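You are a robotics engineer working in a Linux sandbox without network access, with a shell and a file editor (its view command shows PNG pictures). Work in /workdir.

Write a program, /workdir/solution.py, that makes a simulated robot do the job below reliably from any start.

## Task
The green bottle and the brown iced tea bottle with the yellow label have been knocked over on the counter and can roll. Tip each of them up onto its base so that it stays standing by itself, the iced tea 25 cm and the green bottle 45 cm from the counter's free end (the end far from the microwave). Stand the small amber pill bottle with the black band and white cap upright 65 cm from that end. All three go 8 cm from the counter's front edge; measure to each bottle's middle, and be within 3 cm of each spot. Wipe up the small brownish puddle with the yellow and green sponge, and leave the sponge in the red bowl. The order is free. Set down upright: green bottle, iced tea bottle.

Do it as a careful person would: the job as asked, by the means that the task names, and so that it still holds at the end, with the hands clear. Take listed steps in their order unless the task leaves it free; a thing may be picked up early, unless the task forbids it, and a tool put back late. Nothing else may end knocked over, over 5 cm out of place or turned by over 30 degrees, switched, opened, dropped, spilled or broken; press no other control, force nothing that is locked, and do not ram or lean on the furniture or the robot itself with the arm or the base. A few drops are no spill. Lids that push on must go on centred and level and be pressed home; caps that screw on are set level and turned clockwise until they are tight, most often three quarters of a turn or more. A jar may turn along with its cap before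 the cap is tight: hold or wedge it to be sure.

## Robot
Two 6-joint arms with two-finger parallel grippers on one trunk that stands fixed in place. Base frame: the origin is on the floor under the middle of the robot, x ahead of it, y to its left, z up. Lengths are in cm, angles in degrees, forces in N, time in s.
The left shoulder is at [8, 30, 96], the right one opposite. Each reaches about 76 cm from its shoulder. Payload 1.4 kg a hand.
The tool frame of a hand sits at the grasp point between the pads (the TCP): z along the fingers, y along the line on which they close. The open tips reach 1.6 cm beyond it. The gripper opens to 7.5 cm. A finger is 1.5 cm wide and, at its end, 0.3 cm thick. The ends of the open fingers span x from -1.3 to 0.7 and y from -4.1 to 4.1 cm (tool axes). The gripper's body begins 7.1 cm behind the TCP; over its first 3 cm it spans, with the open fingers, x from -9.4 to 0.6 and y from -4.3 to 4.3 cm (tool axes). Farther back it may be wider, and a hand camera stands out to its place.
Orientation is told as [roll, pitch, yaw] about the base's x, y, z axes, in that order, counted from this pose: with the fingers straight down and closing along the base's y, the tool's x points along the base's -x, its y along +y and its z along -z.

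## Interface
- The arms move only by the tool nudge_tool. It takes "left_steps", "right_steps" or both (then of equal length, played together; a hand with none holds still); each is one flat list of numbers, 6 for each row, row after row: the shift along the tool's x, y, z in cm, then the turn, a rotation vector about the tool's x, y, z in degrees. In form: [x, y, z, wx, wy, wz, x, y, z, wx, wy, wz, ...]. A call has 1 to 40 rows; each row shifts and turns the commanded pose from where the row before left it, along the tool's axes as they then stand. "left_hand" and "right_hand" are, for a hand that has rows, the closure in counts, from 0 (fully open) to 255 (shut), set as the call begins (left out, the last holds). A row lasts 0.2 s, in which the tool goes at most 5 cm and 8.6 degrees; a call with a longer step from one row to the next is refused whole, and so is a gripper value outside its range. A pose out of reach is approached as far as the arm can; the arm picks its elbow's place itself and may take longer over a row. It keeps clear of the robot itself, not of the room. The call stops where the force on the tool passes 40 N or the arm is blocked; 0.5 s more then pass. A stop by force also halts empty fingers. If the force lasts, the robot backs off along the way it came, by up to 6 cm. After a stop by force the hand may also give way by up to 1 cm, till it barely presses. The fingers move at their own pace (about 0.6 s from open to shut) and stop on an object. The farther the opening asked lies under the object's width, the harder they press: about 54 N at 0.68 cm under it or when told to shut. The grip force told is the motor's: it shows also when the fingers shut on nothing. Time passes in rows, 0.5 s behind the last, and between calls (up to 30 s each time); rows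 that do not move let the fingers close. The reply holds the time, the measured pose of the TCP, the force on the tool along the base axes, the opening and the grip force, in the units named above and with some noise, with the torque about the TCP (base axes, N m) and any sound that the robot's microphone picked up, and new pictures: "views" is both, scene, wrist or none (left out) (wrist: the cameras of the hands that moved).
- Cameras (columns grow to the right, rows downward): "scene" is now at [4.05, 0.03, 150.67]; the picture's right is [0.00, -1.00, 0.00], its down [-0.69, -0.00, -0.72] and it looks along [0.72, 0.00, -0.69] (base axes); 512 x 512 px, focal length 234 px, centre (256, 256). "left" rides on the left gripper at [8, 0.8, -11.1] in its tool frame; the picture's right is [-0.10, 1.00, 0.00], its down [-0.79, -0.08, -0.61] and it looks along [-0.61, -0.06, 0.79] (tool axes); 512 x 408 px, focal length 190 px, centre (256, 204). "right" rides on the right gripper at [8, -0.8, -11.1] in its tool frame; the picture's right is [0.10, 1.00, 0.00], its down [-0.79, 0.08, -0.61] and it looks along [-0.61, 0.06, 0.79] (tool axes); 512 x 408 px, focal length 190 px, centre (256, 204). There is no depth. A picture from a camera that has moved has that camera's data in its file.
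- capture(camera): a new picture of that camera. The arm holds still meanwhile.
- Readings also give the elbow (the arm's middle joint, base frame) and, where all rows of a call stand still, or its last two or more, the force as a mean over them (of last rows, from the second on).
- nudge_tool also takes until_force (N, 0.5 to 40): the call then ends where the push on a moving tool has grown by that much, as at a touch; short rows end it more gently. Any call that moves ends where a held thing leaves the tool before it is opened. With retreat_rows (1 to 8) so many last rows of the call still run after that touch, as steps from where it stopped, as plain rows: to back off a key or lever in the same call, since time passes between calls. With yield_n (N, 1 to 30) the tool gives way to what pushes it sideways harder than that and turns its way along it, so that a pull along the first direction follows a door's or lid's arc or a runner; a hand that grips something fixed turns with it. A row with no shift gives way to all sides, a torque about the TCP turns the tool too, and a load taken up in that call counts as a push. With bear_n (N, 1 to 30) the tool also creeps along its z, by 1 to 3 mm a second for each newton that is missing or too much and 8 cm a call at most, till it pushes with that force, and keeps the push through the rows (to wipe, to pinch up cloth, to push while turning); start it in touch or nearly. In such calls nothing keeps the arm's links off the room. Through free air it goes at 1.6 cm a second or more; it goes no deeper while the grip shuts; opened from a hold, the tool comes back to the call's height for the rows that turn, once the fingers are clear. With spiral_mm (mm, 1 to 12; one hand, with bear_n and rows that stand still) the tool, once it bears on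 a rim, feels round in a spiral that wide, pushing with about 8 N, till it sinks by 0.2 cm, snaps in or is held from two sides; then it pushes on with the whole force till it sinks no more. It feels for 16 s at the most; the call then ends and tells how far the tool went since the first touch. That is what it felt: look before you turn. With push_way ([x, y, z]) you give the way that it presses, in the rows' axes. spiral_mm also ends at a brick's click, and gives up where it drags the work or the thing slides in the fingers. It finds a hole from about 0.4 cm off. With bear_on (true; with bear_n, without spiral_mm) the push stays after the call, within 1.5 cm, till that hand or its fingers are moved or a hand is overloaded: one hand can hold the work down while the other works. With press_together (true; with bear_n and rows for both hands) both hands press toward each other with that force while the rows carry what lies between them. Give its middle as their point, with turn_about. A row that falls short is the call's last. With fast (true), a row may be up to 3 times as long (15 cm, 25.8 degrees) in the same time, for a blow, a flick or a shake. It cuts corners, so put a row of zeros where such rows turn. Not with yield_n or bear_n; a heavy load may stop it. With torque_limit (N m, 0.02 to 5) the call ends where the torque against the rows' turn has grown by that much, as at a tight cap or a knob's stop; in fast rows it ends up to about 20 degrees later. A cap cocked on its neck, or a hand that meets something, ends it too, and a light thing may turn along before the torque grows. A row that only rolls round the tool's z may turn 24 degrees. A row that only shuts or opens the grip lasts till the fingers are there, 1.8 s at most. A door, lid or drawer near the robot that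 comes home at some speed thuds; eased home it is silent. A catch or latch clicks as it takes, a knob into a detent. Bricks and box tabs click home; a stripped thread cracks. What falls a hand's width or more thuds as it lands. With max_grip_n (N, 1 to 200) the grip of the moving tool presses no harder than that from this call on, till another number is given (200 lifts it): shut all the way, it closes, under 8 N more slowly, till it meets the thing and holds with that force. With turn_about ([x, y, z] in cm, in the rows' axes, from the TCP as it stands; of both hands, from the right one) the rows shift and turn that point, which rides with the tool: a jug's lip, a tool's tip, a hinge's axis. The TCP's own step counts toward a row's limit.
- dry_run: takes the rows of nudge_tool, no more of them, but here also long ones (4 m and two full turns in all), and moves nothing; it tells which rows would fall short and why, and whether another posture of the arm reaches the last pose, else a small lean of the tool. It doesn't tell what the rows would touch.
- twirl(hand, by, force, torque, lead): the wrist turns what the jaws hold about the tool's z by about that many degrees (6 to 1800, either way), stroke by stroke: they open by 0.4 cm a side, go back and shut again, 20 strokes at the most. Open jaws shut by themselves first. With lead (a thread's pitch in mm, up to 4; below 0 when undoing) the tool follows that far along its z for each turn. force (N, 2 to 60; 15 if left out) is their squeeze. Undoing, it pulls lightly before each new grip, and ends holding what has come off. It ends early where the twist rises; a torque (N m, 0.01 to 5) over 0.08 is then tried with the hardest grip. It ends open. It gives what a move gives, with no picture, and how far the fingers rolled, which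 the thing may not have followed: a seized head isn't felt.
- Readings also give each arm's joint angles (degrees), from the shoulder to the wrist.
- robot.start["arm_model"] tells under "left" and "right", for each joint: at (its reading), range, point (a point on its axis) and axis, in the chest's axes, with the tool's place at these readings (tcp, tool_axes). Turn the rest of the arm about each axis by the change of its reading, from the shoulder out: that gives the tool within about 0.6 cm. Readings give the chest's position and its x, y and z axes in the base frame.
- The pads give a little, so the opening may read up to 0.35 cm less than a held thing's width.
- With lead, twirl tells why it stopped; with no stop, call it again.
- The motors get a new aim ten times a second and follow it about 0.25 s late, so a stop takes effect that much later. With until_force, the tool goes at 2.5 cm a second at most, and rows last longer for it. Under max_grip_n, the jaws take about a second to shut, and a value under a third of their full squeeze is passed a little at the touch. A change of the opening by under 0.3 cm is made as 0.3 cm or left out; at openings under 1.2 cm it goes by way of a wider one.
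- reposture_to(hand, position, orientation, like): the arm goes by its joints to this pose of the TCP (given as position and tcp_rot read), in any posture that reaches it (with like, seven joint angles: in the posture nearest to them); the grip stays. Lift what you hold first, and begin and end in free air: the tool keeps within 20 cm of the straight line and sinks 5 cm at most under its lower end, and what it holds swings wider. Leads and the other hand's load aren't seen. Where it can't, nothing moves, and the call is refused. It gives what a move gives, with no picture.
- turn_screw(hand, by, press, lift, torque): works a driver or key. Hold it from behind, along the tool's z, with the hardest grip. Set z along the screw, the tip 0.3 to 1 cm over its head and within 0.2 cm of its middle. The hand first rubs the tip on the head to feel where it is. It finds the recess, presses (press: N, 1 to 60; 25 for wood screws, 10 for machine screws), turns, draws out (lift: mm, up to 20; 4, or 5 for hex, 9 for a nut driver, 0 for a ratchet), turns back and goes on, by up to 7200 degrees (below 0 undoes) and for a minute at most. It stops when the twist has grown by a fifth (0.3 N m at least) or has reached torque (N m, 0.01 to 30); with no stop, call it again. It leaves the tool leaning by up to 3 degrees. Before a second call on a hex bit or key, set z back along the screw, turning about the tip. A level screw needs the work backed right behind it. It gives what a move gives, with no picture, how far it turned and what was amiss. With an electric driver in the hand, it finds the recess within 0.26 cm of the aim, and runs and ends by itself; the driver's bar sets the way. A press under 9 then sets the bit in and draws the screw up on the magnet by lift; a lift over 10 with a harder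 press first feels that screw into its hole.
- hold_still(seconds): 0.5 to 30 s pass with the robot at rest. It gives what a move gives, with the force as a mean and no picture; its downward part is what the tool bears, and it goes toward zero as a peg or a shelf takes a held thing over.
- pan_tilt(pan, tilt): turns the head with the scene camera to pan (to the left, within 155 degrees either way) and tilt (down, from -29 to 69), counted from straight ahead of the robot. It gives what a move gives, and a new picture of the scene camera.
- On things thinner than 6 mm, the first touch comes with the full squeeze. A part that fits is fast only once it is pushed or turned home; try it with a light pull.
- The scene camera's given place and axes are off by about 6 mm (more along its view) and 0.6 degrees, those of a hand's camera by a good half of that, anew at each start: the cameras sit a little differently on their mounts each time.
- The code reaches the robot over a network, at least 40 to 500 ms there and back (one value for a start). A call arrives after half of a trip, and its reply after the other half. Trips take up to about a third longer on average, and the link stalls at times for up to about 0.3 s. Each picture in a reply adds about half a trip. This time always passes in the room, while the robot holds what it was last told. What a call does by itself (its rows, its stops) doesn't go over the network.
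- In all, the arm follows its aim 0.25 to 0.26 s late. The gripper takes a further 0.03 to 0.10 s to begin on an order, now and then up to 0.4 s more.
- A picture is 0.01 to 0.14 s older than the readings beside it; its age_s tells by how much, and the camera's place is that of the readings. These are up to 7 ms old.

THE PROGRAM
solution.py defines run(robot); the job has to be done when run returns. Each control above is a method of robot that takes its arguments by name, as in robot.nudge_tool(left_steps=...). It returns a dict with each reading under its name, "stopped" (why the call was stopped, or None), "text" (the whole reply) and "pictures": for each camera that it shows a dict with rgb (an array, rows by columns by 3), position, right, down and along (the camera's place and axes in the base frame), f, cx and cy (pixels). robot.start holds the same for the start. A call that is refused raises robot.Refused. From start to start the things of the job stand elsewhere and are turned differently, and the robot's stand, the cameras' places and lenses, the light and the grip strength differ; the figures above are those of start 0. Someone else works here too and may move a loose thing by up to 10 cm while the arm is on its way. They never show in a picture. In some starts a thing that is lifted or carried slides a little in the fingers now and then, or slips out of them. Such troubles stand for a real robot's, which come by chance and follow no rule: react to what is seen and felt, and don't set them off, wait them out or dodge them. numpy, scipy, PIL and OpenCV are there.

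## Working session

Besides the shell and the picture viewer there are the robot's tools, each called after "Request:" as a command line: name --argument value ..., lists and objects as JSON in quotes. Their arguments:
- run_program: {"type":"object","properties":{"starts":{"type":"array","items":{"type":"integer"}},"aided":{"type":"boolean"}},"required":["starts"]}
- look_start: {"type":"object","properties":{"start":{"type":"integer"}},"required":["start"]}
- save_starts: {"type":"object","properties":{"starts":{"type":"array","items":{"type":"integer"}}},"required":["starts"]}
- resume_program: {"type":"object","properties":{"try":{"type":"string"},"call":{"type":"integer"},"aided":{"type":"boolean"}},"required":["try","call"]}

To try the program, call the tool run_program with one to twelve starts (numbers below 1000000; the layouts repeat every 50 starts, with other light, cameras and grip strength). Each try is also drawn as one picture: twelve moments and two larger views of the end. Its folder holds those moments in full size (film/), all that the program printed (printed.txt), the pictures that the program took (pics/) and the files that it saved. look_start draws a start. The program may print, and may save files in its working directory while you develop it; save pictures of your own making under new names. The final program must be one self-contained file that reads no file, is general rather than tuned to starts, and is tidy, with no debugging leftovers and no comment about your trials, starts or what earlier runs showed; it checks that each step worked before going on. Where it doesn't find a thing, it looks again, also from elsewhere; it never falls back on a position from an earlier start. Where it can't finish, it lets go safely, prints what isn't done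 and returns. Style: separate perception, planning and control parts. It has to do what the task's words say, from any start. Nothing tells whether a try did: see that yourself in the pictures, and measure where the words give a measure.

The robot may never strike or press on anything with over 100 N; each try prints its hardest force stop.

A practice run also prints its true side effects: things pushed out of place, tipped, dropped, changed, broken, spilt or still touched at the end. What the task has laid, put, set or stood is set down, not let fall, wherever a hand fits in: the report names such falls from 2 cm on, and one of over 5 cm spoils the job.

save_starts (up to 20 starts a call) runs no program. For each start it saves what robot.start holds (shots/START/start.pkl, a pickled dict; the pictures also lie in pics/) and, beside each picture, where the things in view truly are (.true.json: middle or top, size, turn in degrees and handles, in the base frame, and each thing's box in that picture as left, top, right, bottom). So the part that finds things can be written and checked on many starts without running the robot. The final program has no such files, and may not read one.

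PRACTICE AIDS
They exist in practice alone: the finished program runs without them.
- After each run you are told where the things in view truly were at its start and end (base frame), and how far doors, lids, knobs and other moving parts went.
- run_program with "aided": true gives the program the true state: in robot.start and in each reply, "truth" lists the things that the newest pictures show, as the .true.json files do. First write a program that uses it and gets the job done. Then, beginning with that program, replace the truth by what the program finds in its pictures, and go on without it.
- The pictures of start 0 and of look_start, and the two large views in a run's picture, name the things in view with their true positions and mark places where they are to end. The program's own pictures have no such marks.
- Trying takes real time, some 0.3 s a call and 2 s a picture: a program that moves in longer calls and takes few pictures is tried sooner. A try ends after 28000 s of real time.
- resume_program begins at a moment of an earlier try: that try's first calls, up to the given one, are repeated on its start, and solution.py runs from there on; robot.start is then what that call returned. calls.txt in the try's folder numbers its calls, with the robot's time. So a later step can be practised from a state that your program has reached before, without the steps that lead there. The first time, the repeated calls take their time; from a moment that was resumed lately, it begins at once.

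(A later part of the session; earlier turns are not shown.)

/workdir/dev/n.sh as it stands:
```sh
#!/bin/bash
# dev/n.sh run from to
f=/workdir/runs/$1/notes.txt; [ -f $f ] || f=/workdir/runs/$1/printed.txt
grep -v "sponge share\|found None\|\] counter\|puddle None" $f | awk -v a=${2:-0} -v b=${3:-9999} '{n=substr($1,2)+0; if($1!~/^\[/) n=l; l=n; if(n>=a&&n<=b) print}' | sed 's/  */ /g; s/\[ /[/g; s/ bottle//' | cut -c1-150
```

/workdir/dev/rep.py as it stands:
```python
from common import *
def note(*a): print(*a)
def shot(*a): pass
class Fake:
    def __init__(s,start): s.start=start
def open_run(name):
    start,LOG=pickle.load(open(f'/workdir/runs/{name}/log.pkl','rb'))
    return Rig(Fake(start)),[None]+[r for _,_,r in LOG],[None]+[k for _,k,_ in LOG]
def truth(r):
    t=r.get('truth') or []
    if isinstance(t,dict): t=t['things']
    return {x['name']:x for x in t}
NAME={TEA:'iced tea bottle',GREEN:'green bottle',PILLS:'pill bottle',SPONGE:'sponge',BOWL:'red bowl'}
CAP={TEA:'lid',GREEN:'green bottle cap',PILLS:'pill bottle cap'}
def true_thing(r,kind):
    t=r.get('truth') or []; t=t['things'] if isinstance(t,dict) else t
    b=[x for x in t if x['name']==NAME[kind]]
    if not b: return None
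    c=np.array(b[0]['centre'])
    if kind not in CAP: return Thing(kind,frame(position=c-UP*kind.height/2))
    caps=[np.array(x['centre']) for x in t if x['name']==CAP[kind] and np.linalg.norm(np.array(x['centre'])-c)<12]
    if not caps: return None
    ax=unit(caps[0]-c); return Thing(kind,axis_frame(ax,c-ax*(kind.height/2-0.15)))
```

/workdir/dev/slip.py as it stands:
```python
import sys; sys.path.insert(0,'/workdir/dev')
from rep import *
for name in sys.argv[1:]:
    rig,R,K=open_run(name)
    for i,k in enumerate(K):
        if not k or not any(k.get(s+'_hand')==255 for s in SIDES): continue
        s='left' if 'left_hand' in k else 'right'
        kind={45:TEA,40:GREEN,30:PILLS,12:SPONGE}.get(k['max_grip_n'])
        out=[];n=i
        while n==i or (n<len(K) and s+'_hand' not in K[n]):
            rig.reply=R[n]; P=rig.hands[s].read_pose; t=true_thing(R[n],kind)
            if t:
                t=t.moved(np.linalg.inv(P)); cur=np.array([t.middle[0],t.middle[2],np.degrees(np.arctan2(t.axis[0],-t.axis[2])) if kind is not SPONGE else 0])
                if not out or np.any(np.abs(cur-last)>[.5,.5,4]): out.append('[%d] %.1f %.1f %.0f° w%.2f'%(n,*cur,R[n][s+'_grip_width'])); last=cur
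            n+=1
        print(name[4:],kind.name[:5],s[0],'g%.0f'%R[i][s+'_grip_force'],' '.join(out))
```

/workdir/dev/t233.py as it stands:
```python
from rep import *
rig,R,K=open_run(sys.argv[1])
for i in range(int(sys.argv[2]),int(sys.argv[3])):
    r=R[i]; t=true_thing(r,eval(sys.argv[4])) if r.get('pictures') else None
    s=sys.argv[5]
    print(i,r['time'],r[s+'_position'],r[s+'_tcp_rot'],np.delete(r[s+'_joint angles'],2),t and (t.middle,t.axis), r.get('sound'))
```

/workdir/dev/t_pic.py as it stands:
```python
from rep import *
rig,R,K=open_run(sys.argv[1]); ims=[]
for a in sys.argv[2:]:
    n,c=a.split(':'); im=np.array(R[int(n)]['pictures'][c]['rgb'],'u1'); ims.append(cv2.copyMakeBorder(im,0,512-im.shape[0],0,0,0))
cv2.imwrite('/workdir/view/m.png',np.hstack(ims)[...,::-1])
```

Request:
run_program --starts '[238,240,243,244,245,246,247,248,278,237,242,249]' --aided true

```text
start 238: the program ran to its end; ended at 444 s after 156 calls; force stops 0; side effects: none; picture: runs/017_start238/film.png
truly, at the start (base frame, cm): pill bottle middle [57.5, 25.0, 98.6], turned 0.0 degrees; counter top top [68.5, 17.0, 92.5], turned 0.0 degrees; green bottle middle [54.7, -3.4, 95.2], turned -88.0 degrees; iced tea bottle middle [44.2, -22.1, 95.8], turned -87.0 degrees; sponge middle [37.7, 40.6, 94.1]; red bowl middle [79.0, 25.7, 95.5], turned -62.0 degrees; lid middle [34.5, -22.6, 95.8], turned -87.0 degrees; pill bottle cap middle [57.5, 25.0, 104.4], turned 0.0 degrees; second counter drawer middle [55.3, 43.0, 77.3], slid to 0.0 (shut 0.0, open 40.0); green bottle cap middle [47.6, -3.4, 95.2], turned -88.0 degrees
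truly, at the end (base frame, cm): pill bottle middle [41.2, 13.8, 98.6], turned 7.0 degrees; counter top top [68.5, 17.0, 92.5], turned 0.0 degrees; green bottle middle [41.1, -5.6, 99.9], turned 151.0 degrees; iced tea bottle middle [41.5, -25.3, 102.6], turned 126.0 degrees; sponge middle [79.1, 25.6, 96.3]; red bowl middle [79.0, 25.7, 95.5], turned -62.0 degrees
truly, parts that move: second counter drawer slides from 0 (shut) to 400 (open) mm: 0 at the start, 0 to 0 on the way, 0 at the end; top counter drawer slides from 0 (shut) to 400 (open) mm: 0 at the start, 0 to 0 on the way, 0 at the end; middle counter drawer slides from 0 (shut) to 400 (open) mm: 0 at the start, 0 to 0 on the way, 0 at the end
The job is done.

start 240: the program ran to its end; ended at 440 s after 168 calls; force stops 0; side effects: none; picture: runs/017_start240/film.png
truly, at the start (base frame, cm): pill bottle middle [57.5, 25.0, 98.6], turned 0.0 degrees; counter top top [68.5, 17.0, 92.5], turned 0.0 degrees; green bottle middle [54.7, -3.4, 95.2], turned -88.0 degrees; iced tea bottle middle [44.2, -22.1, 95.8], turned -87.0 degrees; sponge middle [46.3, 30.6, 94.1]; red bowl middle [79.8, 33.5, 95.5], turned 146.0 degrees; pill bottle cap middle [57.5, 25.0, 104.4], turned 0.0 degrees; lid middle [34.5, -22.6, 95.8], turned -87.0 degrees; second counter drawer middle [55.3, 43.0, 77.3], slid to 0.0 (shut 0.0, open 40.0); green bottle cap middle [47.6, -3.4, 95.2], turned -88.0 degrees
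truly, at the end (base frame, cm): pill bottle middle [41.2, 13.9, 98.6], turned -32.0 degrees; counter top top [68.5, 17.0, 92.5], turned 0.0 degrees; green bottle middle [41.4, -5.8, 99.9], turned 146.0 degrees; iced tea bottle middle [40.9, -25.9, 102.6], turned -150.0 degrees; sponge middle [80.1, 33.3, 96.5]; red bowl middle [79.8, 33.5, 95.5], turned 145.0 degrees
truly, parts that move: second counter drawer slides from 0 (shut) to 400 (open) mm: 0 at the start, 0 to 0 on the way, 0 at the end; top counter drawer slides from 0 (shut) to 400 (open) mm: 0 at the start, 0 to 0 on the way, 0 at the end; middle counter drawer slides from 0 (shut) to 400 (open) mm: 0 at the start, 0 to 0 on the way, 0 at the end
The job is done.

start 243: the program ran to its end; ended at 438 s after 175 calls; force stops 0; side effects: none; picture: runs/017_start243/film.png
truly, at the start (base frame, cm): pill bottle middle [57.5, 25.0, 98.6], turned 0.0 degrees; counter top top [68.5, 17.0, 92.5], turned 0.0 degrees; green bottle middle [54.7, -3.4, 95.2], turned -88.0 degrees; iced tea bottle middle [44.2, -22.1, 95.8], turned -87.0 degrees; sponge middle [51.4, 51.9, 94.1]; red bowl middle [76.6, 27.9, 95.5], turned 113.0 degrees; lid middle [34.5, -22.6, 95.8], turned -87.0 degrees; pill bottle cap middle [57.5, 25.0, 104.4], turned 0.0 degrees; second counter drawer middle [55.3, 43.0, 77.3], slid to 0.0 (shut 0.0, open 40.0); green bottle cap middle [47.6, -3.4, 95.2], turned -88.0 degrees
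truly, at the end (base frame, cm): pill bottle middle [41.0, 14.3, 98.6], turned 9.0 degrees; counter top top [68.5, 17.0, 92.5], turned 0.0 degrees; green bottle middle [41.2, -5.1, 99.9], turned 150.0 degrees; iced tea bottle middle [41.1, -24.8, 102.6], turned 132.0 degrees; sponge middle [76.5, 27.7, 96.3]; red bowl middle [76.6, 27.9, 95.5], turned 113.0 degrees
truly, parts that move: second counter drawer slides from 0 (shut) to 400 (open) mm: 0 at the start, 0 to 0 on the way, 0 at the end; top counter drawer slides from 0 (shut) to 400 (open) mm: 0 at the start, 0 to 0 on the way, 0 at the end; middle counter drawer slides from 0 (shut) to 400 (open) mm: 0 at the start, 0 to 0 on the way, 0 at the end
The job is done.

start 244: the program ran to its end; ended at 478 s after 173 calls; force stops 0; side effects: none; picture: runs/017_start244/film.png
truly, at the start (base frame, cm): pill bottle middle [57.5, 15.0, 98.6], turned 0.0 degrees; counter top top [68.5, 7.0, 92.5], turned 0.0 degrees; green bottle middle [54.7, -13.4, 95.2], turned -88.0 degrees; iced tea bottle middle [44.2, -32.1, 95.8], turned -87.0 degrees; sponge middle [42.2, 39.0, 94.1]; red bowl middle [70.5, 12.7, 95.5], turned -156.0 degrees; lid middle [34.5, -32.6, 95.8], turned -87.0 degrees; pill bottle cap middle [57.5, 15.0, 104.4], turned 0.0 degrees; second counter drawer middle [55.3, 33.0, 77.3], slid to 0.0 (shut 0.0, open 40.0); green bottle cap middle [47.6, -13.4, 95.2], turned -88.0 degrees; top counter drawer middle [55.3, -27.0, 77.3], slid to 0.0 (shut 0.0, open 40.0)
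truly, at the end (base frame, cm): pill bottle middle [41.0, 3.9, 98.6], turned 24.0 degrees; counter top top [68.5, 7.0, 92.5], turned 0.0 degrees; green bottle middle [41.4, -15.5, 99.9], turned 99.0 degrees; iced tea bottle middle [41.9, -35.4, 102.6], turned 111.0 degrees; sponge middle [70.5, 12.7, 96.3]; red bowl middle [70.4, 12.7, 95.5], turned -154.0 degrees; lid middle [41.9, -35.4, 112.4], turned 111.0 degrees
truly, parts that move: second counter drawer slides from 0 (shut) to 400 (open) mm: 0 at the start, 0 to 0 on the way, 0 at the end; top counter drawer slides from 0 (shut) to 400 (open) mm: 0 at the start, 0 to 0 on the way, 0 at the end; middle counter drawer slides from 0 (shut) to 400 (open) mm: 0 at the start, 0 to 0 on the way, 0 at the end
Starting over with the green bottle: the green bottle has slipped from the fingers
The job is done.

start 245: the program ran to its end; ended at 456 s after 162 calls; force stops 0; side effects: none; picture: runs/017_start245/film.png
truly, at the start (base frame, cm): pill bottle middle [57.5, 25.0, 98.6], turned 0.0 degrees; counter top top [68.5, 17.0, 92.5], turned 0.0 degrees; green bottle middle [54.7, -3.4, 95.2], turned -88.0 degrees; iced tea bottle middle [44.2, -22.1, 95.8], turned -87.0 degrees; sponge middle [37.1, 28.7, 94.1]; red bowl middle [70.0, 28.6, 95.5], turned -91.0 degrees; lid middle [34.5, -22.6, 95.8], turned -87.0 degrees; pill bottle cap middle [57.5, 25.0, 104.4], turned 0.0 degrees; second counter drawer middle [55.3, 43.0, 77.3], slid to 0.0 (shut 0.0, open 40.0); green bottle cap middle [47.6, -3.4, 95.2], turned -88.0 degrees
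truly, at the end (base frame, cm): pill bottle middle [40.7, 14.4, 98.6], turned -21.0 degrees; counter top top [68.5, 17.0, 92.5], turned 0.0 degrees; green bottle middle [41.3, -5.3, 99.9], turned 151.0 degrees; iced tea bottle middle [41.9, -25.2, 102.6], turned 126.0 degrees; sponge middle [70.2, 28.3, 96.4]; red bowl middle [70.0, 28.6, 95.5], turned -91.0 degrees
truly, parts that move: second counter drawer slides from 0 (shut) to 400 (open) mm: 0 at the start, 0 to 0 on the way, 0 at the end; top counter drawer slides from 0 (shut) to 400 (open) mm: 0 at the start, 0 to 0 on the way, 0 at the end; middle counter drawer slides from 0 (shut) to 400 (open) mm: 0 at the start, 0 to 0 on the way, 0 at the end
The job is done.

start 246: the program ran to its end; ended at 395 s after 147 calls; force stops 0; side effects: none; picture: runs/017_start246/film.png
truly, at the start (base frame, cm): pill bottle middle [57.5, 15.0, 98.6], turned 0.0 degrees; counter top top [68.5, 7.0, 92.5], turned 0.0 degrees; green bottle middle [54.7, -13.4, 95.2], turned -88.0 degrees; iced tea bottle middle [44.2, -32.1, 95.8], turned -87.0 degrees; sponge middle [40.2, 17.1, 94.1]; red bowl middle [73.3, 10.1, 95.5], turned 76.0 degrees; lid middle [34.5, -32.6, 95.8], turned -87.0 degrees; pill bottle cap middle [57.5, 15.0, 104.4], turned 0.0 degrees; second counter drawer middle [55.3, 33.0, 77.3], slid to 0.0 (shut 0.0, open 40.0); green bottle cap middle [47.6, -13.4, 95.2], turned -88.0 degrees
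truly, at the end (base frame, cm): pill bottle middle [41.3, 5.7, 98.6], turned -23.0 degrees; counter top top [68.5, 7.0, 92.5], turned 0.0 degrees; green bottle middle [41.8, -14.5, 99.9], turned 143.0 degrees; iced tea bottle middle [42.1, -34.9, 102.6], turned -158.0 degrees; sponge middle [73.1, 10.2, 96.4]; red bowl middle [73.3, 10.1, 95.5], turned 76.0 degrees; lid middle [42.1, -34.9, 112.4], turned -158.0 degrees
truly, parts that move: second counter drawer slides from 0 (shut) to 400 (open) mm: 0 at the start, 0 to 0 on the way, 0 at the end; top counter drawer slides from 0 (shut) to 400 (open) mm: 0 at the start, 0 to 0 on the way, 0 at the end; middle counter drawer slides from 0 (shut) to 400 (open) mm: 0 at the start, 0 to 0 on the way, 0 at the end
The job is done.

start 247: the program ran to its end; ended at 647 s after 220 calls; force stops 0; side effects: none; picture: runs/017_start247/film.png
truly, at the start (base frame, cm): pill bottle middle [57.5, 5.0, 98.6], turned 0.0 degrees; counter top top [68.5, -3.0, 92.5], turned 0.0 degrees; green bottle middle [54.7, -23.4, 95.2], turned -88.0 degrees; iced tea bottle middle [44.2, -42.1, 95.8], turned -87.0 degrees; sponge middle [38.6, 32.0, 94.1]; red bowl middle [73.7, 6.8, 95.5], turned -138.0 degrees; lid middle [34.5, -42.6, 95.8], turned -87.0 degrees; green bottle cap middle [47.6, -23.4, 95.2], turned -88.0 degrees; second counter drawer middle [55.3, 23.0, 77.3], slid to 0.0 (shut 0.0, open 40.0); pill bottle cap middle [57.5, 5.0, 104.4], turned 0.0 degrees; top counter drawer middle [55.3, -37.0, 77.3], slid to 0.0 (shut 0.0, open 40.0)
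truly, at the end (base frame, cm): pill bottle middle [40.5, -6.1, 98.6], turned 5.0 degrees; counter top top [68.5, -3.0, 92.5], turned 0.0 degrees; green bottle middle [41.3, -26.4, 99.9], turned 123.0 degrees; iced tea bottle middle [41.2, -46.9, 102.6], turned -161.0 degrees; sponge middle [73.5, 6.8, 96.4]; red bowl middle [73.7, 6.8, 95.5], turned -139.0 degrees; lid middle [41.2, -46.9, 112.4], turned -161.0 degrees
truly, parts that move: second counter drawer slides from 0 (shut) to 400 (open) mm: 0 at the start, 0 to 0 on the way, 0 at the end; top counter drawer slides from 0 (shut) to 400 (open) mm: 0 at the start, 0 to 0 on the way, 0 at the end; soup can ring pull turns from 0 (shut) to 90 (open) degrees: -0 at the start, -0 to -0 on the way, -0 at the end; middle counter drawer slides from 0 (shut) to 400 (open) mm: 0 at the start, 0 to 0 on the way, 0 at the end
Starting over with the iced tea bottle: the iced tea bottle cannot get to its place in this grip
Starting over with the pill bottle: the pill bottle is no longer where it was
Starting over with the sponge: the fingers have missed the sponge
Starting over with the pill bottle: the pill bottle is no longer where it was
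The job is done.

start 248: the program ran to its end; ended at 445 s after 148 calls; force stops 0; side effects: none; picture: runs/017_start248/film.png
truly, at the start (base frame, cm): pill bottle middle [52.5, 10.0, 98.6], turned 0.0 degrees; counter top top [63.5, 2.0, 92.5], turned 0.0 degrees; green bottle middle [49.7, -18.4, 95.2], turned -88.0 degrees; iced tea bottle middle [39.2, -37.1, 95.8], turned -87.0 degrees; sponge middle [38.1, 21.5, 94.1]; red bowl middle [64.9, 4.6, 95.5], turned 174.0 degrees; lid middle [29.5, -37.6, 95.8], turned -87.0 degrees; pill bottle cap middle [52.5, 10.0, 104.4], turned 0.0 degrees; second counter drawer middle [50.3, 28.0, 77.3], slid to 0.0 (shut 0.0, open 40.0); green bottle cap middle [42.6, -18.4, 95.2], turned -88.0 degrees; top counter drawer middle [50.3, -32.0, 77.3], slid to 0.0 (shut 0.0, open 40.0)
truly, at the end (base frame, cm): pill bottle middle [35.9, 0.4, 98.6], turned 5.0 degrees; green bottle middle [36.9, -19.8, 99.9], turned 142.0 degrees; iced tea bottle middle [36.9, -40.7, 102.6], turned 178.0 degrees; sponge middle [64.9, 4.6, 96.3]; red bowl middle [64.8, 4.6, 95.5], turned 175.0 degrees; lid middle [36.9, -40.7, 112.4], turned 178.0 degrees
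truly, parts that move: second counter drawer slides from 0 (shut) to 400 (open) mm: 0 at the start, 0 to 0 on the way, 0 at the end; top counter drawer slides from 0 (shut) to 400 (open) mm: 0 at the start, 0 to 0 on the way, 0 at the end; soup can ring pull turns from 0 (shut) to 90 (open) degrees: -0 at the start, -0 to -0 on the way, -0 at the end
The job is done.

start 278: the program ran to its end; ended at 425 s after 156 calls; force stops 0; side effects: none; picture: runs/017_start278/film.png
truly, at the start (base frame, cm): pill bottle middle [52.5, 30.0, 98.6], turned 0.0 degrees; counter top top [63.5, 22.0, 92.5], turned 0.0 degrees; green bottle middle [49.7, 1.6, 95.2], turned -88.0 degrees; iced tea bottle middle [39.2, -17.1, 95.8], turned -87.0 degrees; sponge middle [34.2, 35.3, 94.1]; red bowl middle [71.6, 31.5, 95.5], turned 69.0 degrees; pill bottle cap middle [52.5, 30.0, 104.4], turned 0.0 degrees; lid middle [29.5, -17.6, 95.8], turned -87.0 degrees; green bottle cap middle [42.6, 1.6, 95.2], turned -88.0 degrees; second counter drawer middle [50.3, 48.0, 77.3], slid to 0.0 (shut 0.0, open 40.0)
truly, at the end (base frame, cm): pill bottle middle [35.7, 19.5, 98.6], turned -22.0 degrees; counter top top [63.5, 22.0, 92.5], turned 0.0 degrees; green bottle middle [36.4, -0.5, 99.9], turned 66.0 degrees; iced tea bottle middle [36.5, -20.3, 102.6], turned 129.0 degrees; sponge middle [71.6, 31.5, 96.2]; red bowl middle [71.6, 31.5, 95.5], turned 69.0 degrees
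truly, parts that move: second counter drawer slides from 0 (shut) to 400 (open) mm: 0 at the start, 0 to 0 on the way, 0 at the end; top counter drawer slides from 0 (shut) to 400 (open) mm: 0 at the start, 0 to 0 on the way, 0 at the end; middle counter drawer slides from 0 (shut) to 400 (open) mm: 0 at the start, 0 to 0 on the way, 0 at the end
The job is done.

start 237: the program ran to its end; ended at 438 s after 169 calls; force stops 0; side effects: none; picture: runs/017_start237/film.png
truly, at the start (base frame, cm): pill bottle middle [57.5, 5.0, 98.6], turned 0.0 degrees; counter top top [68.5, -3.0, 92.5], turned 0.0 degrees; green bottle middle [54.7, -23.4, 95.2], turned -88.0 degrees; iced tea bottle middle [44.2, -42.1, 95.8], turned -87.0 degrees; sponge middle [37.8, 7.9, 94.1]; red bowl middle [78.0, -3.6, 95.5], turned 127.0 degrees; lid middle [34.5, -42.6, 95.8], turned -87.0 degrees; green bottle cap middle [47.6, -23.4, 95.2], turned -88.0 degrees; second counter drawer middle [55.3, 23.0, 77.3], slid to 0.0 (shut 0.0, open 40.0); pill bottle cap middle [57.5, 5.0, 104.4], turned 0.0 degrees; top counter drawer middle [55.3, -37.0, 77.3], slid to 0.0 (shut 0.0, open 40.0)
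truly, at the end (base frame, cm): pill bottle middle [41.5, -4.9, 98.6], turned 65.0 degrees; counter top top [68.5, -3.0, 92.5], turned 0.0 degrees; green bottle middle [41.8, -25.0, 99.9], turned 123.0 degrees; iced tea bottle middle [41.4, -45.8, 102.6], turned -170.0 degrees; sponge middle [78.0, -3.8, 96.4]; red bowl middle [78.0, -3.6, 95.5], turned 127.0 degrees; lid middle [41.4, -45.8, 112.4], turned -170.0 degrees
truly, parts that move: second counter drawer slides from 0 (shut) to 400 (open) mm: 0 at the start, 0 to 0 on the way, 0 at the end; top counter drawer slides from 0 (shut) to 400 (open) mm: 0 at the start, 0 to 0 on the way, 0 at the end; soup can ring pull turns from 0 (shut) to 90 (open) degrees: -0 at the start, -0 to -0 on the way, -0 at the end
The job is done.

start 242: the program ran to its end; ended at 542 s after 207 calls; force stops 0; side effects: none; picture: runs/017_start242/film.png
truly, at the start (base frame, cm): pill bottle middle [57.5, 20.0, 98.6], turned 0.0 degrees; counter top top [68.5, 12.0, 92.5], turned 0.0 degrees; green bottle middle [54.7, -8.4, 95.2], turned -88.0 degrees; iced tea bottle middle [44.2, -27.1, 95.8], turned -87.0 degrees; sponge middle [39.6, 44.5, 94.1]; red bowl middle [81.4, 23.0, 95.5], turned -141.0 degrees; lid middle [34.5, -27.6, 95.8], turned -87.0 degrees; pill bottle cap middle [57.5, 20.0, 104.4], turned 0.0 degrees; second counter drawer middle [55.3, 38.0, 77.3], slid to 0.0 (shut 0.0, open 40.0); green bottle cap middle [47.6, -8.4, 95.2], turned -88.0 degrees
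truly, at the end (base frame, cm): pill bottle middle [40.8, 9.0, 98.6], turned 0.0 degrees; counter top top [68.5, 12.0, 92.5], turned 0.0 degrees; green bottle middle [41.7, -10.6, 99.9], turned 162.0 degrees; iced tea bottle middle [41.4, -30.5, 102.6], turned -141.0 degrees; sponge middle [81.5, 22.9, 96.4]; red bowl middle [81.4, 23.0, 95.5], turned -141.0 degrees; lid middle [41.4, -30.5, 112.4], turned -141.0 degrees
truly, parts that move: second counter drawer slides from 0 (shut) to 400 (open) mm: 0 at the start, 0 to 0 on the way, 0 at the end; top counter drawer slides from 0 (shut) to 400 (open) mm: 0 at the start, 0 to 0 on the way, 0 at the end; middle counter drawer slides from 0 (shut) to 400 (open) mm: 0 at the start, 0 to 0 on the way, 0 at the end
Starting over with the green bottle: the green bottle has slid in the fingers
Starting over with the sponge: the sponge has slid in the fingers
Starting over with the sponge: the sponge has slid in the fingers
The job is done.

start 249: the program ran to its end; ended at 519 s after 181 calls; force stops 0; side effects: none; picture: runs/017_start249/film.png
truly, at the start (base frame, cm): pill bottle middle [57.5, 5.0, 98.6], turned 0.0 degrees; counter top top [68.5, -3.0, 92.5], turned 0.0 degrees; green bottle middle [54.7, -23.4, 95.2], turned -88.0 degrees; iced tea bottle middle [44.2, -42.1, 95.8], turned -87.0 degrees; sponge middle [41.3, 10.8, 94.1]; red bowl middle [78.4, -6.6, 95.5], turned -19.0 degrees; lid middle [34.5, -42.6, 95.8], turned -87.0 degrees; green bottle cap middle [47.6, -23.4, 95.2], turned -88.0 degrees; pill bottle cap middle [57.5, 5.0, 104.4], turned 0.0 degrees; second counter drawer middle [55.3, 23.0, 77.3], slid to 0.0 (shut 0.0, open 40.0); top counter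 drawer middle [55.3, -37.0, 77.3], slid to 0.0 (shut 0.0, open 40.0)
truly, at the end (base frame, cm): pill bottle middle [41.4, -4.9, 98.6], turned -17.0 degrees; counter top top [68.5, -3.0, 92.5], turned 0.0 degrees; green bottle middle [41.8, -25.0, 99.9], turned 122.0 degrees; iced tea bottle middle [41.9, -45.6, 102.6], turned -169.0 degrees; sponge middle [78.2, -6.8, 96.2]; red bowl middle [78.1, -6.8, 95.5], turned -16.0 degrees; lid middle [41.9, -45.6, 112.4], turned -169.0 degrees
truly, parts that move: second counter drawer slides from 0 (shut) to 400 (open) mm: 0 at the start, 0 to 0 on the way, 0 at the end; top counter drawer slides from 0 (shut) to 400 (open) mm: 0 at the start, 0 to 0 on the way, 0 at the end; soup can ring pull turns from 0 (shut) to 90 (open) degrees: -0 at the start, -0 to -0 on the way, -0 at the end; middle counter drawer slides from 0 (shut) to 400 (open) mm: 0 at the start, 0 to 0 on the way, 0 at the end
Starting over with the sponge: the fingers have missed the sponge
The job is done.
```

```bash
cd /workdir; dev/n.sh 017_start247 | grep -v "found\|mount" | grep -B9 -A5 "### Start" | cut -c1-130
```

```text
[35] again iced tea [0.85 0.79]
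[35] moved iced tea [0.03 0.13 0.04] 0.86
[35] aim 1.68 [46.68 -42.82 95.48] [0.42 0.01 -0.91]
[39] gripped 6.33 [-0.01 -0. -0.06]
[42] look right [-20.2 17.6 83. 57.3 78.3 -20.1] [0.17 0.39]
[42] in hand 1198 [0. 0. 0. 0. 0.] 0.78 0.78
[42] carry 0.75 [42.7 -46.51 101.35] [0.73 0.53 -0.42]
[45] look right [-50.4 14.8 105.8 49. 28.1 98.7] [1.7 2.32]
[45] in hand 1198 [-1.32 -1.2 2.7 -15.75 0. ] -0.04 0.16
[45] ### Starting over with the iced tea: the iced tea bottle cannot get to its place in this grip
[50] puddle [63.33 25.57 91.45 0. ]
[50] grasp pill left 1.90 [59.31 4.65 101.3 ] [0.87 -0. -0.5 ]
[52] look left [36.4 19.9 80.8 24.2 120.6 20. ] None
[52] again pill [0.05 -0.03]
[52] searched pill [0. 0.08]
[52] ### Starting over with the pill: the pill bottle is no longer where it was
[57] puddle [62.44 25.65 91.41 0. ]
[57] grasp sponge left 1.74 [36.58 30.62 94.7 ] [0.68 0.19 -0.71]
[59] look left [7.1 -25.7 122.9 40. 105. 16.1] None
[59] again sponge [0.25 0.45]
[59] searched sponge [0.77 0.13]
[59] moved sponge [-2.66 -0.21 0. ] 0.00
[59] aim 1.67 [33.86 30.68 94.7 ] [0.7 0.12 -0.71]
[64] look left [2.2 -29.5 135.5 29.9 98.3 8.3] None
[64] again sponge [0.51 -0.05]
[64] searched sponge [0.51 -0.05]
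[64] moved sponge [-0.48 -0.06 0. ] 0.00
[64] aim 1.74 [33.37 30.76 94.7 ] [0.7 0.09 -0.71]
[69] gripped 0.00 [-0.12 -0.05 -0.07]
[69] ### Starting over with the sponge: the fingers have missed the sponge
[73] puddle [61.89 25.64 91.43 0. ]
[73] grasp iced tea right 1.64 [44.54 -47.48 102.9 ] [0.96 -0.04 -0.26]
[75] look right [-51.3 -30.5 138.5 -1.6 42.8 -13.7] None
[75] again iced tea [0.35 0.82]
[75] searched iced tea [0.35 0.82]
--
[87] carry 1.00 [42.76 -46.76 102.78] [0.95 0.01 -0.3 ]
[90] down [0.59 -0.34 1. ] 6.47
[91] look right [-41.5 -16.9 138.6 -16.1 49. -12.8] None
[91] in hand 1201 [0. 0. 0. 1.05 0.3 ] 0.85 0.88
[95] puddle [62.56 25.65 91.47 0. ]
[95] grasp pill left 1.90 [59.3 4.66 101.3 ] [0.87 -0. -0.5 ]
[97] look left [36.7 19.7 81.1 24.5 120.8 20.1] None
[97] again pill [0.12 0. ]
[97] searched pill [0.37 0.02]
[97] ### Starting over with the pill: the pill bottle is no longer where it was
[102] puddle [62.44 25.65 91.45 0. ]
[102] grasp sponge left 1.75 [38.24 28.7 94.7 ] [0.35 0.61 -0.71]
[104] look left [21.6 0.1 99.3 71.6 133.6 78. ] [1.44 5.42]
[104] again sponge [0.86 0.8 ]
[104] moved sponge [-0.08 0.03 0. ] 0.00
```

```bash
cd /workdir; for s in 242 249 244; do echo == $s; dev/n.sh 017_start$s | grep -v "found\|mount" | grep -B8 -A2 "### Start" | cut -c1-130; done
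```

```text
== 242
[8] grasp green right 1.99 [55.04 -9.01 94.87] [0.57 0. -0.82]
[10] look right [26.6 39.5 43.6 64.2 104.2 22.1] [1.57 3.19]
[10] again green [0.91 0.84]
[10] moved green [0.1 -0. 0.03] 0.10
[10] aim 1.99 [55.14 -9.01 94.9 ] [0.57 0.01 -0.82]
[17] gripped 5.28 [0.11 -0.1 0.1 ]
[19] look right [27.6 40.7 53.1 52.7 107.2 22.7] [0.2 0.46]
[19] in hand 1186 [0.96 0.36 0.3 -8.92 -1.2 ] 0.05 0.31
[19] ### Starting over with the green: the green bottle has slid in the fingers
[25] puddle [59.22 25.43 91.56 0. ]
[25] grasp iced tea right 1.87 [46.07 -27.94 95.44] [0.42 0.01 -0.91]
--
[125] grasp sponge left -0.78 [41.68 43.8 94.7 ] [0.97 -0.01 -0.26]
[127] look left [-37.2 -23.3 142.4 -11.8 55.8 -12.8] None
[127] again sponge [0.53 0.75]
[127] moved sponge [0.5 0.02 0. ] 0.00
[127] aim -1.02 [42.18 43.75 94.7 ] [0.97 0.01 -0.26]
[131] gripped 4.23 [0.06 -0.02 -0.07]
[134] look left [-32.1 -12.6 146.8 -26. 61.2 -10.5] None
[134] in hand 1164 [0.96 0.48 -2.4 -18.9 0.9 ] 0.42 0.53
[134] ### Starting over with the sponge: the sponge has slid in the fingers
[134] carry 0.96 [41.03 43.47 95.69] [0.83 -0.04 -0.56]
[136] look left [-30.9 -11.7 127.8 11. 63.9 -19.6] [0.21 0.33]
--
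[170] grasp sponge left -0.81 [40.96 43.88 94.7 ] [0.97 -0.03 -0.26]
[172] look left [-38.8 -24.4 142.7 -9.9 53.2 -13.7] None
[172] again sponge [0.6 0.76]
[172] moved sponge [0.5 0.05 0. ] 0.00
[172] aim -0.81 [41.45 43.87 94.7 ] [0.97 -0.01 -0.26]
[176] gripped 4.29 [0.09 -0.05 0.02]
[179] look left [-33.5 -14.1 147.1 -24.1 58.6 -11.6] None
[179] in hand 1173 [3.12 3.24 -1.5 19.42 0.6 ] 0.04 0.33
[179] ### Starting over with the sponge: the sponge has slid in the fingers
[188] grasp sponge left -0.80 [41.72 44.23 94.7 ] [0.87 -0.03 -0.5 ]
[190] look left [-34.1 -16.8 125.3 15.5 61.3 -20.7] [0.11 0.45]
== 249
[133] down [0.49 -0.13 -0.27] 3.95
[138] grasp sponge right -0.59 [40.72 9.24 94.7 ] [0.94 0.03 -0.34]
[141] look right [63.5 22. 85.8 22.2 144. 41. ] None
[141] again sponge [0.46 0. ]
[141] searched sponge [0.46 0. ]
[141] moved sponge [-2.31 0.03 0. ] 0.00
[141] aim -0.63 [38.41 9.53 94.7 ] [0.94 -0.05 -0.34]
[146] gripped 0.00 [-0.1 0.02 -0.42]
[146] ### Starting over with the sponge: the fingers have missed the sponge
[152] grasp sponge right -0.88 [41.63 6.26 94.7 ] [0.73 0.22 -0.64]
[155] look right [52.9 19.2 79. 38.2 114.1 32.3] [1.13 1.49]
== 244
[10] again green [0.89 0.85]
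[10] moved green [0.13 -0.06 -0. ] 0.03
[10] aim 1.99 [55.9 -13.61 94.87] [0.57 0.01 -0.82]
[17] gripped 5.25 [0.03 -0.21 -0.25]
[20] look right [22.3 36.5 59.9 52.1 104.9 17.2] [0.27 0.25]
[20] in hand 1183 [0. 0. 0. 0. 0.] 0.77 0.77
[20] carry 1.00 [41.72 -16.32 99.04] [0.66 -0.48 -0.57]
[21] reply: stopped in row 12 (right hand): the held thing left the tool; the commanded pose is now the measured one None
[21] ### Starting over with the green: the green bottle has slipped from the fingers
[25] puddle [56. 25.07 90.87 0. ]
[25] grasp iced tea right 1.87 [47.1 -32.47 95.44] [0.42 0.01 -0.91]
```

```bash
cd /workdir/dev; python3 t_pic.py 017_start247 45:right 52:left 59:left; cp ../view/m.png ../view/m1.png; python3 t_pic.py 017_start247 64:left 75:right 97:left; python3 - <<'E'
import cv2,numpy as np
a=cv2.imread('/workdir/view/m1.png')[:408]; b=cv2.imread('/workdir/view/m.png')[:408]; cv2.imwrite('/workdir/view/m.png',np.vstack([a,b]))
E
cd ..; grep "mount\|counter\|look" runs/017_start247/notes.txt | head -30 | cut -c1-120
```

```text
[2] mount [ 0.04 -0.05 -0.44]
[5] mount [ 0.07  0.18 -0.11]
[8] counter [ 34.55 -71.82  92.5 ] -12.28
[10] look right [ 7.5 28.7 62.1 54.1 93.3  5.9] [1.62 3.94]
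[21] look right [ 7.5 26.3 75.  43.2 91.6  5.8] [0.2  0.17]
[24] look right [  30.8    1.8  115.5   48.4  139.3 -106. ] [1.54 1.44]
[29] look right [  32.8    3.4  125.9   34.4  145.3 -105.1] [0.07 0.17]
[33] counter [ 34.56 -71.82  92.5 ] -12.28
[35] look right [-20.2  14.8  74.9  62.3  79.3 -18.1] [0.71 1.09]
[42] look right [-20.2  17.6  83.   57.3  78.3 -20.1] [0.17 0.39]
[45] look right [-50.4  14.8 105.8  49.   28.1  98.7] [1.7  2.32]
[50] counter [ 34.56 -71.81  92.5 ] -12.28
[52] look left [ 36.4  19.9  80.8  24.2 120.6  20. ] None
[57] counter [ 34.56 -71.82  92.5 ] -12.28
[59] look left [  7.1 -25.7 122.9  40.  105.   16.1] None
[64] look left [  2.2 -29.5 135.5  29.9  98.3   8.3] None
[73] counter [ 34.58 -71.82  92.5 ] -12.28
[75] look right [-51.3 -30.5 138.5  -1.6  42.8 -13.7] None
[85] look right [-39.9 -17.8 125.8   5.6  51.3 -10.1] None
[87] look right [-41.5 -18.6 131.7  -4.9  49.2 -11.8] None
[91] look right [-41.5 -16.9 138.6 -16.1  49.  -12.8] None
[95] counter [ 34.54 -71.81  92.5 ] -12.28
[97] look left [ 36.7  19.7  81.1  24.5 120.8  20.1] None
[102] counter [ 34.55 -71.82  92.5 ] -12.28
[104] look left [ 21.6   0.1  99.3  71.6 133.6  78. ] [1.44 5.42]
[107] look left [ 15.4   3.2 105.7  62.5 132.5  69.7] [0.11 0.82]
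[115] look left [ 14.9   4.1 107.7  60.5 131.6  69. ] [0.18 0.54]
[117] look left [ 18.6  14.4  95.7  30.6 104.   13.7] [1.03 2.68]
[162] look left [  1.3  -7.8 120.5  26.8  88.6   2.1] [0.17 0.31]
[172] counter [ 34.55 -71.81  92.5 ] -12.28
```

View /workdir/view/m.png

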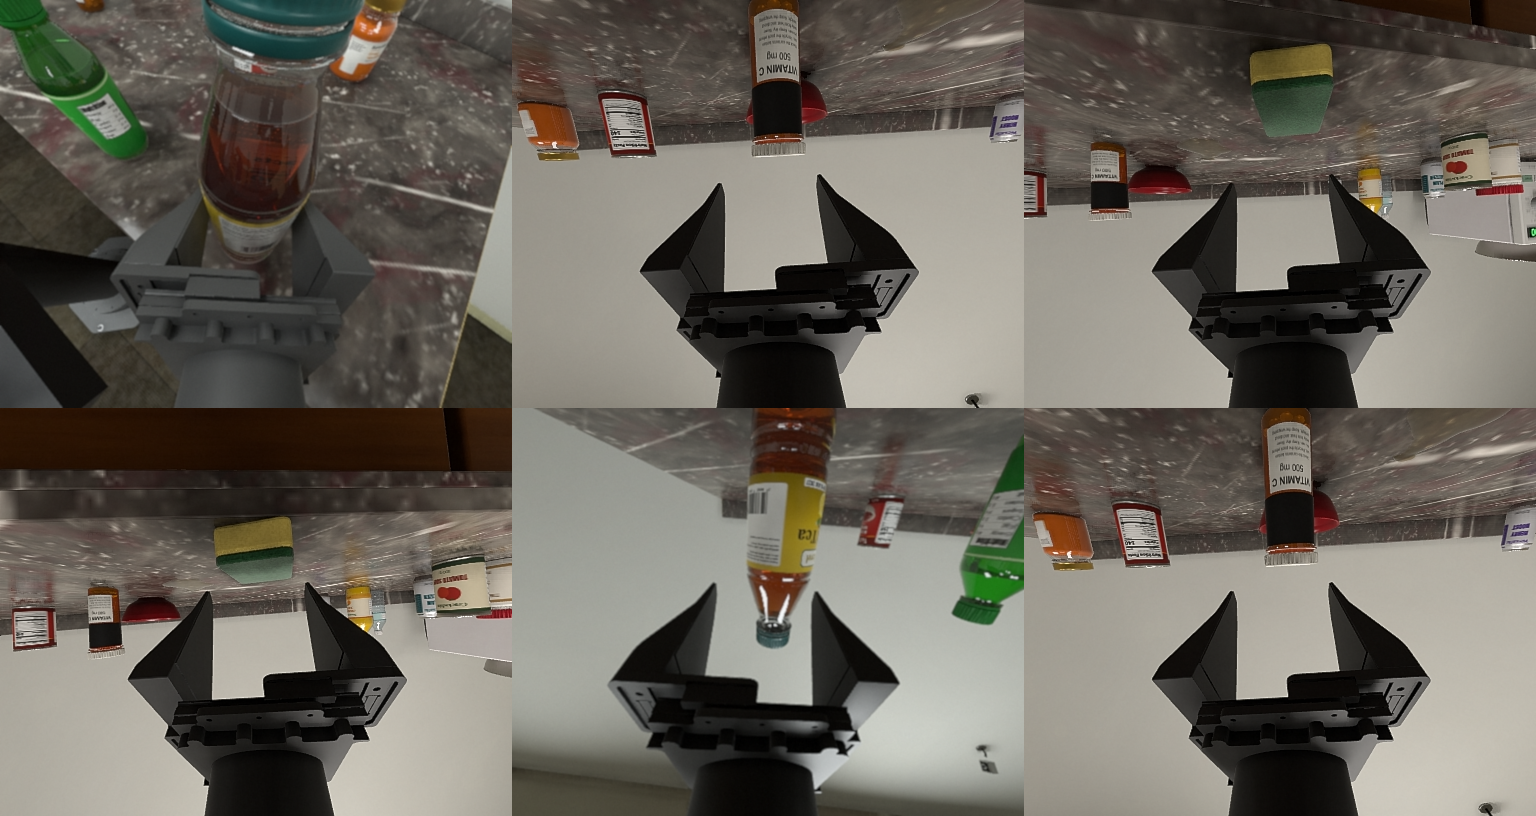

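```bash
cd /workdir/dev; python3 t_pic.py 017_start242 131:left 134:left 134:scene; cp ../view/m.png ../view/m1.png; python3 t_pic.py 017_start242 176:left 179:left 179:scene; python3 - <<'E'
import cv2,numpy as np
a=cv2.imread('/workdir/view/m1.png')[:408]; b=cv2.imread('/workdir/view/m.png')[:408]; cv2.imwrite('/workdir/view/m.png',np.vstack([a,b]))
E
python3 slip.py 017_start242 017_start247 017_start249; python3 t233.py 017_start242 130 135 SPONGE left;  python3 t233.py 017_start247 42 50 TEA right
```

```text
start242 green r g33 [17] 1.1 -0.5 52° w5.28 [18] 3.2 1.4 53° w4.87
start242 iced  r g46 [32] 2.5 -1.6 64° w6.32
start242 pill  l g27 [55] 3.5 0.6 -62° w4.99
start242 spong l g7 [76] 0.5 0.5 0° w4.29
start242 spong l g7 [131] 0.1 2.6 0° w4.23 [140] -0.6 2.2 0° w4.21
start242 green r g33 [154] 1.1 -0.4 52° w5.19 [157] 0.3 0.5 58° w5.19
start242 spong l g8 [176] 0.1 2.6 0° w4.29
start242 spong l g8 [193] -0.6 3.0 0° w3.80 [197] 0.1 3.2 0° w3.80
start247 green r g35 [18] 0.9 -0.4 52° w5.25
start247 iced  r g41 [39] 1.4 -0.4 62° w6.33 [43] 0.9 1.4 68° w6.33
start247 spong l g45 [69] -3.9 4.3 0° w0.00
start247 iced  r g41 [81] 0.6 1.0 -79° w6.47
start247 spong l g8 [113] -2.2 1.5 0° w3.92 [116] -2.8 0.9 0° w3.92 [123] -3.4 0.6 0° w3.92 [125] -2.8 1.1 0° w3.92 [127] -3.3 0.5 0° w3.92 [128] -2.5 0.9 0° w3.92 [131] -3.4 0.5 0° w3.92 [133] -2.8 1.1 0° w3.92 [139] -3.4 0.6 0° w3.92 [141] -2.7 1.0 0° w3.92 [148] -3.5 0.6 0° w3.92 [150] -2.8 1.0 0° w3.92 [157] -3.4 0.6 0° w3.92 [159] -2.7 1.1 0° w3.92
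start247 spong l g8 [178] -2.1 1.3 0° w3.46 [184] -2.1 1.8 0° w3.46
start247 pill  l g26 [205] 1.4 -1.1 -54° w5.00
start249 green r g35 [20] 1.0 -0.6 54° w5.28 [24] 1.1 -1.3 52° w5.22
start249 iced  r g47 [42] 2.6 -1.4 63° w6.35 [46] 2.0 -0.1 68° w6.35
start249 pill  l g26 [65] 3.1 1.8 -61° w5.05
start249 spong l g7 [90] 0.0 1.3 0° w4.22 [93] 1.3 1.4 0° w3.95
start249 spong r g45 [146] -1.6 6.5 0° w0.00
start249 spong r g8 [166] -1.7 2.6 0° w3.88 [170] -1.0 3.1 0° w3.88
130 337.6 [42.19, 44.19, 94.87] [10.7, -75.1, -8.8] [-32.2  -6.1 151.6 -38.7  61.1 -11.1] None None
131 341.7 [42.21, 44.17, 94.87] [9.0, -75.3, -7.0] [-32.2  -6.  151.6 -39.   61.2 -10.6] (array([44.7, 44.2, 94.1]), array([0., 0., 1.])) None
132 343.5 [41.97, 44.01, 96.83] [5.4, -74.0, -3.4] [-32.2 -10.9 148.3 -29.2  61.2 -10.5] None None
133 344.3 [41.98, 43.99, 97.96] [5.7, -74.1, -3.8] [-32.1 -12.6 146.8 -26.   61.2 -10.5] None None
134 345.0 [41.98, 43.99, 97.97] [5.7, -74.1, -3.8] [-32.1 -12.6 146.8 -26.   61.2 -10.5] (array([44.4, 44. , 97. ]), array([0., 0., 1.])) None
42 125.0 [44.51, -42.13, 98.77] [3.0, -24.7, 1.5] [-20.2  17.6  83.   57.3  78.3 -20.1] (array([ 43.05, -41.81,  98.51]), array([-1.  , -0.04,  0.06])) None
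43 136.0 [42.13, -44.96, 103.2] [25.9, 51.5, -112.9] [-46.9  14.7 100.9  52.9  34.9  84.6] None None
44 138.1 [41.57, -46.77, 103.16] [6.1, 62.2, -139.1] [-50.4  14.8 105.7  49.   28.1  98.6] None None
45 139.1 [41.57, -46.78, 103.15] [6.0, 62.3, -139.2] [-50.4  14.8 105.8  49.   28.1  98.7] (array([ 42.81, -45.69, 102.95]), array([0.09, 0.05, 0.99])) None
46 143.0 [41.71, -46.77, 103.05] [7.1, 63.5, -138.3] [-50.4  14.8 106.9  46.6  26.9  99.5] None None
47 145.1 [41.79, -46.61, 103.78] [9.6, 65.7, -135.5] [-50.3  14.6 107.2  45.5  24.6  99.7] None None
48 147.7 [36.62, -49.74, 109.55] [13.5, 65.8, -131.4] [-60.5  17.9  89.6  82.3  23.9  73.2] None None
49 153.8 [11.22, -58.69, 119.72] [1.1, -59.2, -80.9] [-79.9 -24.4  89.4  55.8  89.7   0.5] None None
```

View /workdir/view/m.png

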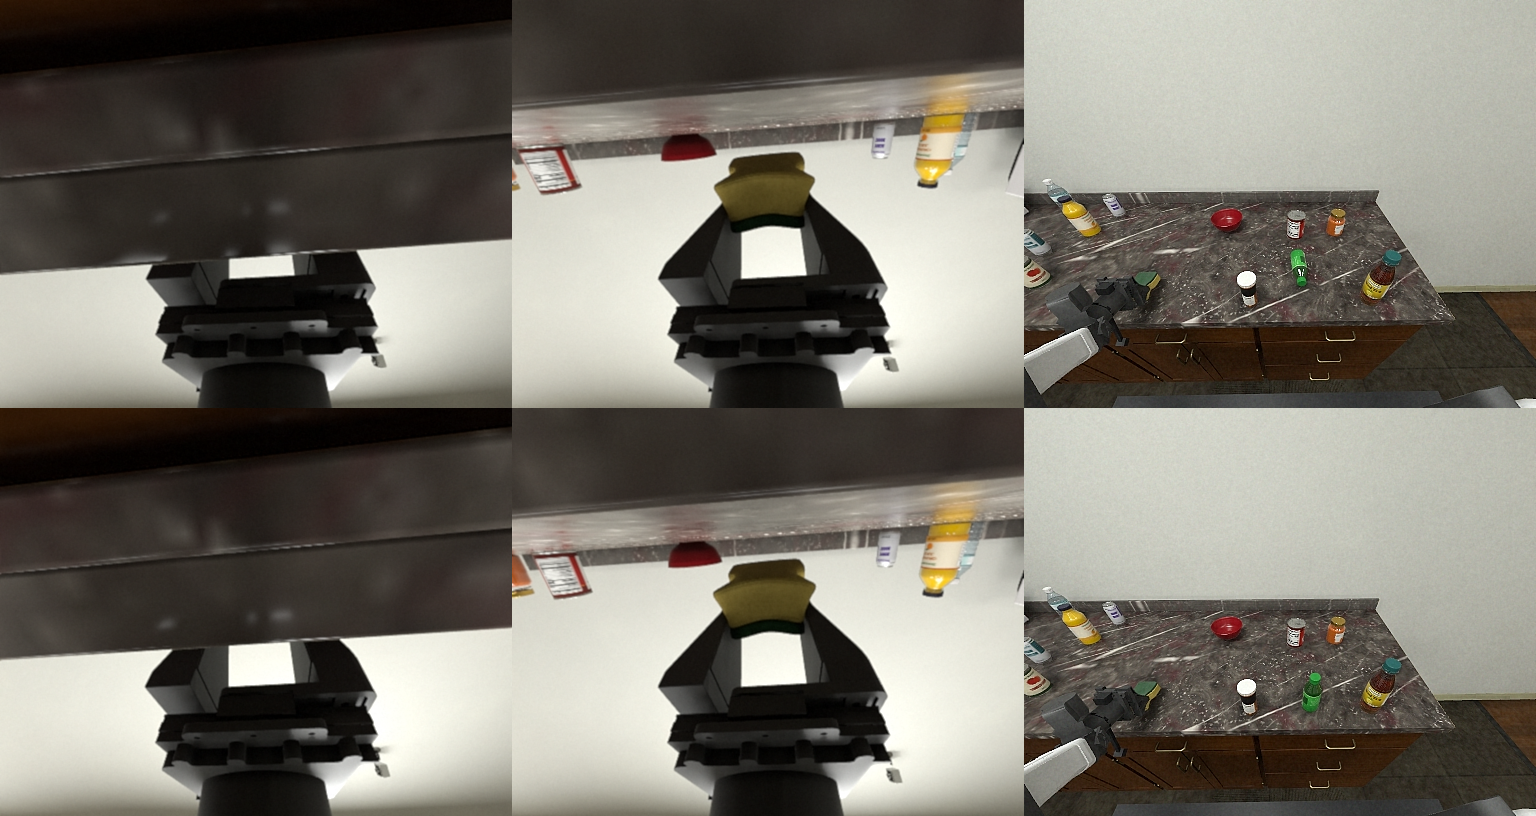

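```bash
cd /workdir; for d in runs/01[67]_*; do awk -v d=${d:5} '/\] grasp/{k=$3; z=$NF; first=1} /\] carry/{first=2} /\] look/{n++; if($NF=="None") printf "%s %s %s z=%s %s\n", d,$1,k,z,(first==1?"HOVER":first==2?"carry":"later"); if(first==1) first=0}' $d/notes.txt; done | column -c 200; grep -h "\] look" runs/01[67]_*/notes.txt | wc -l
```

```text
569bash: column: command not found
```

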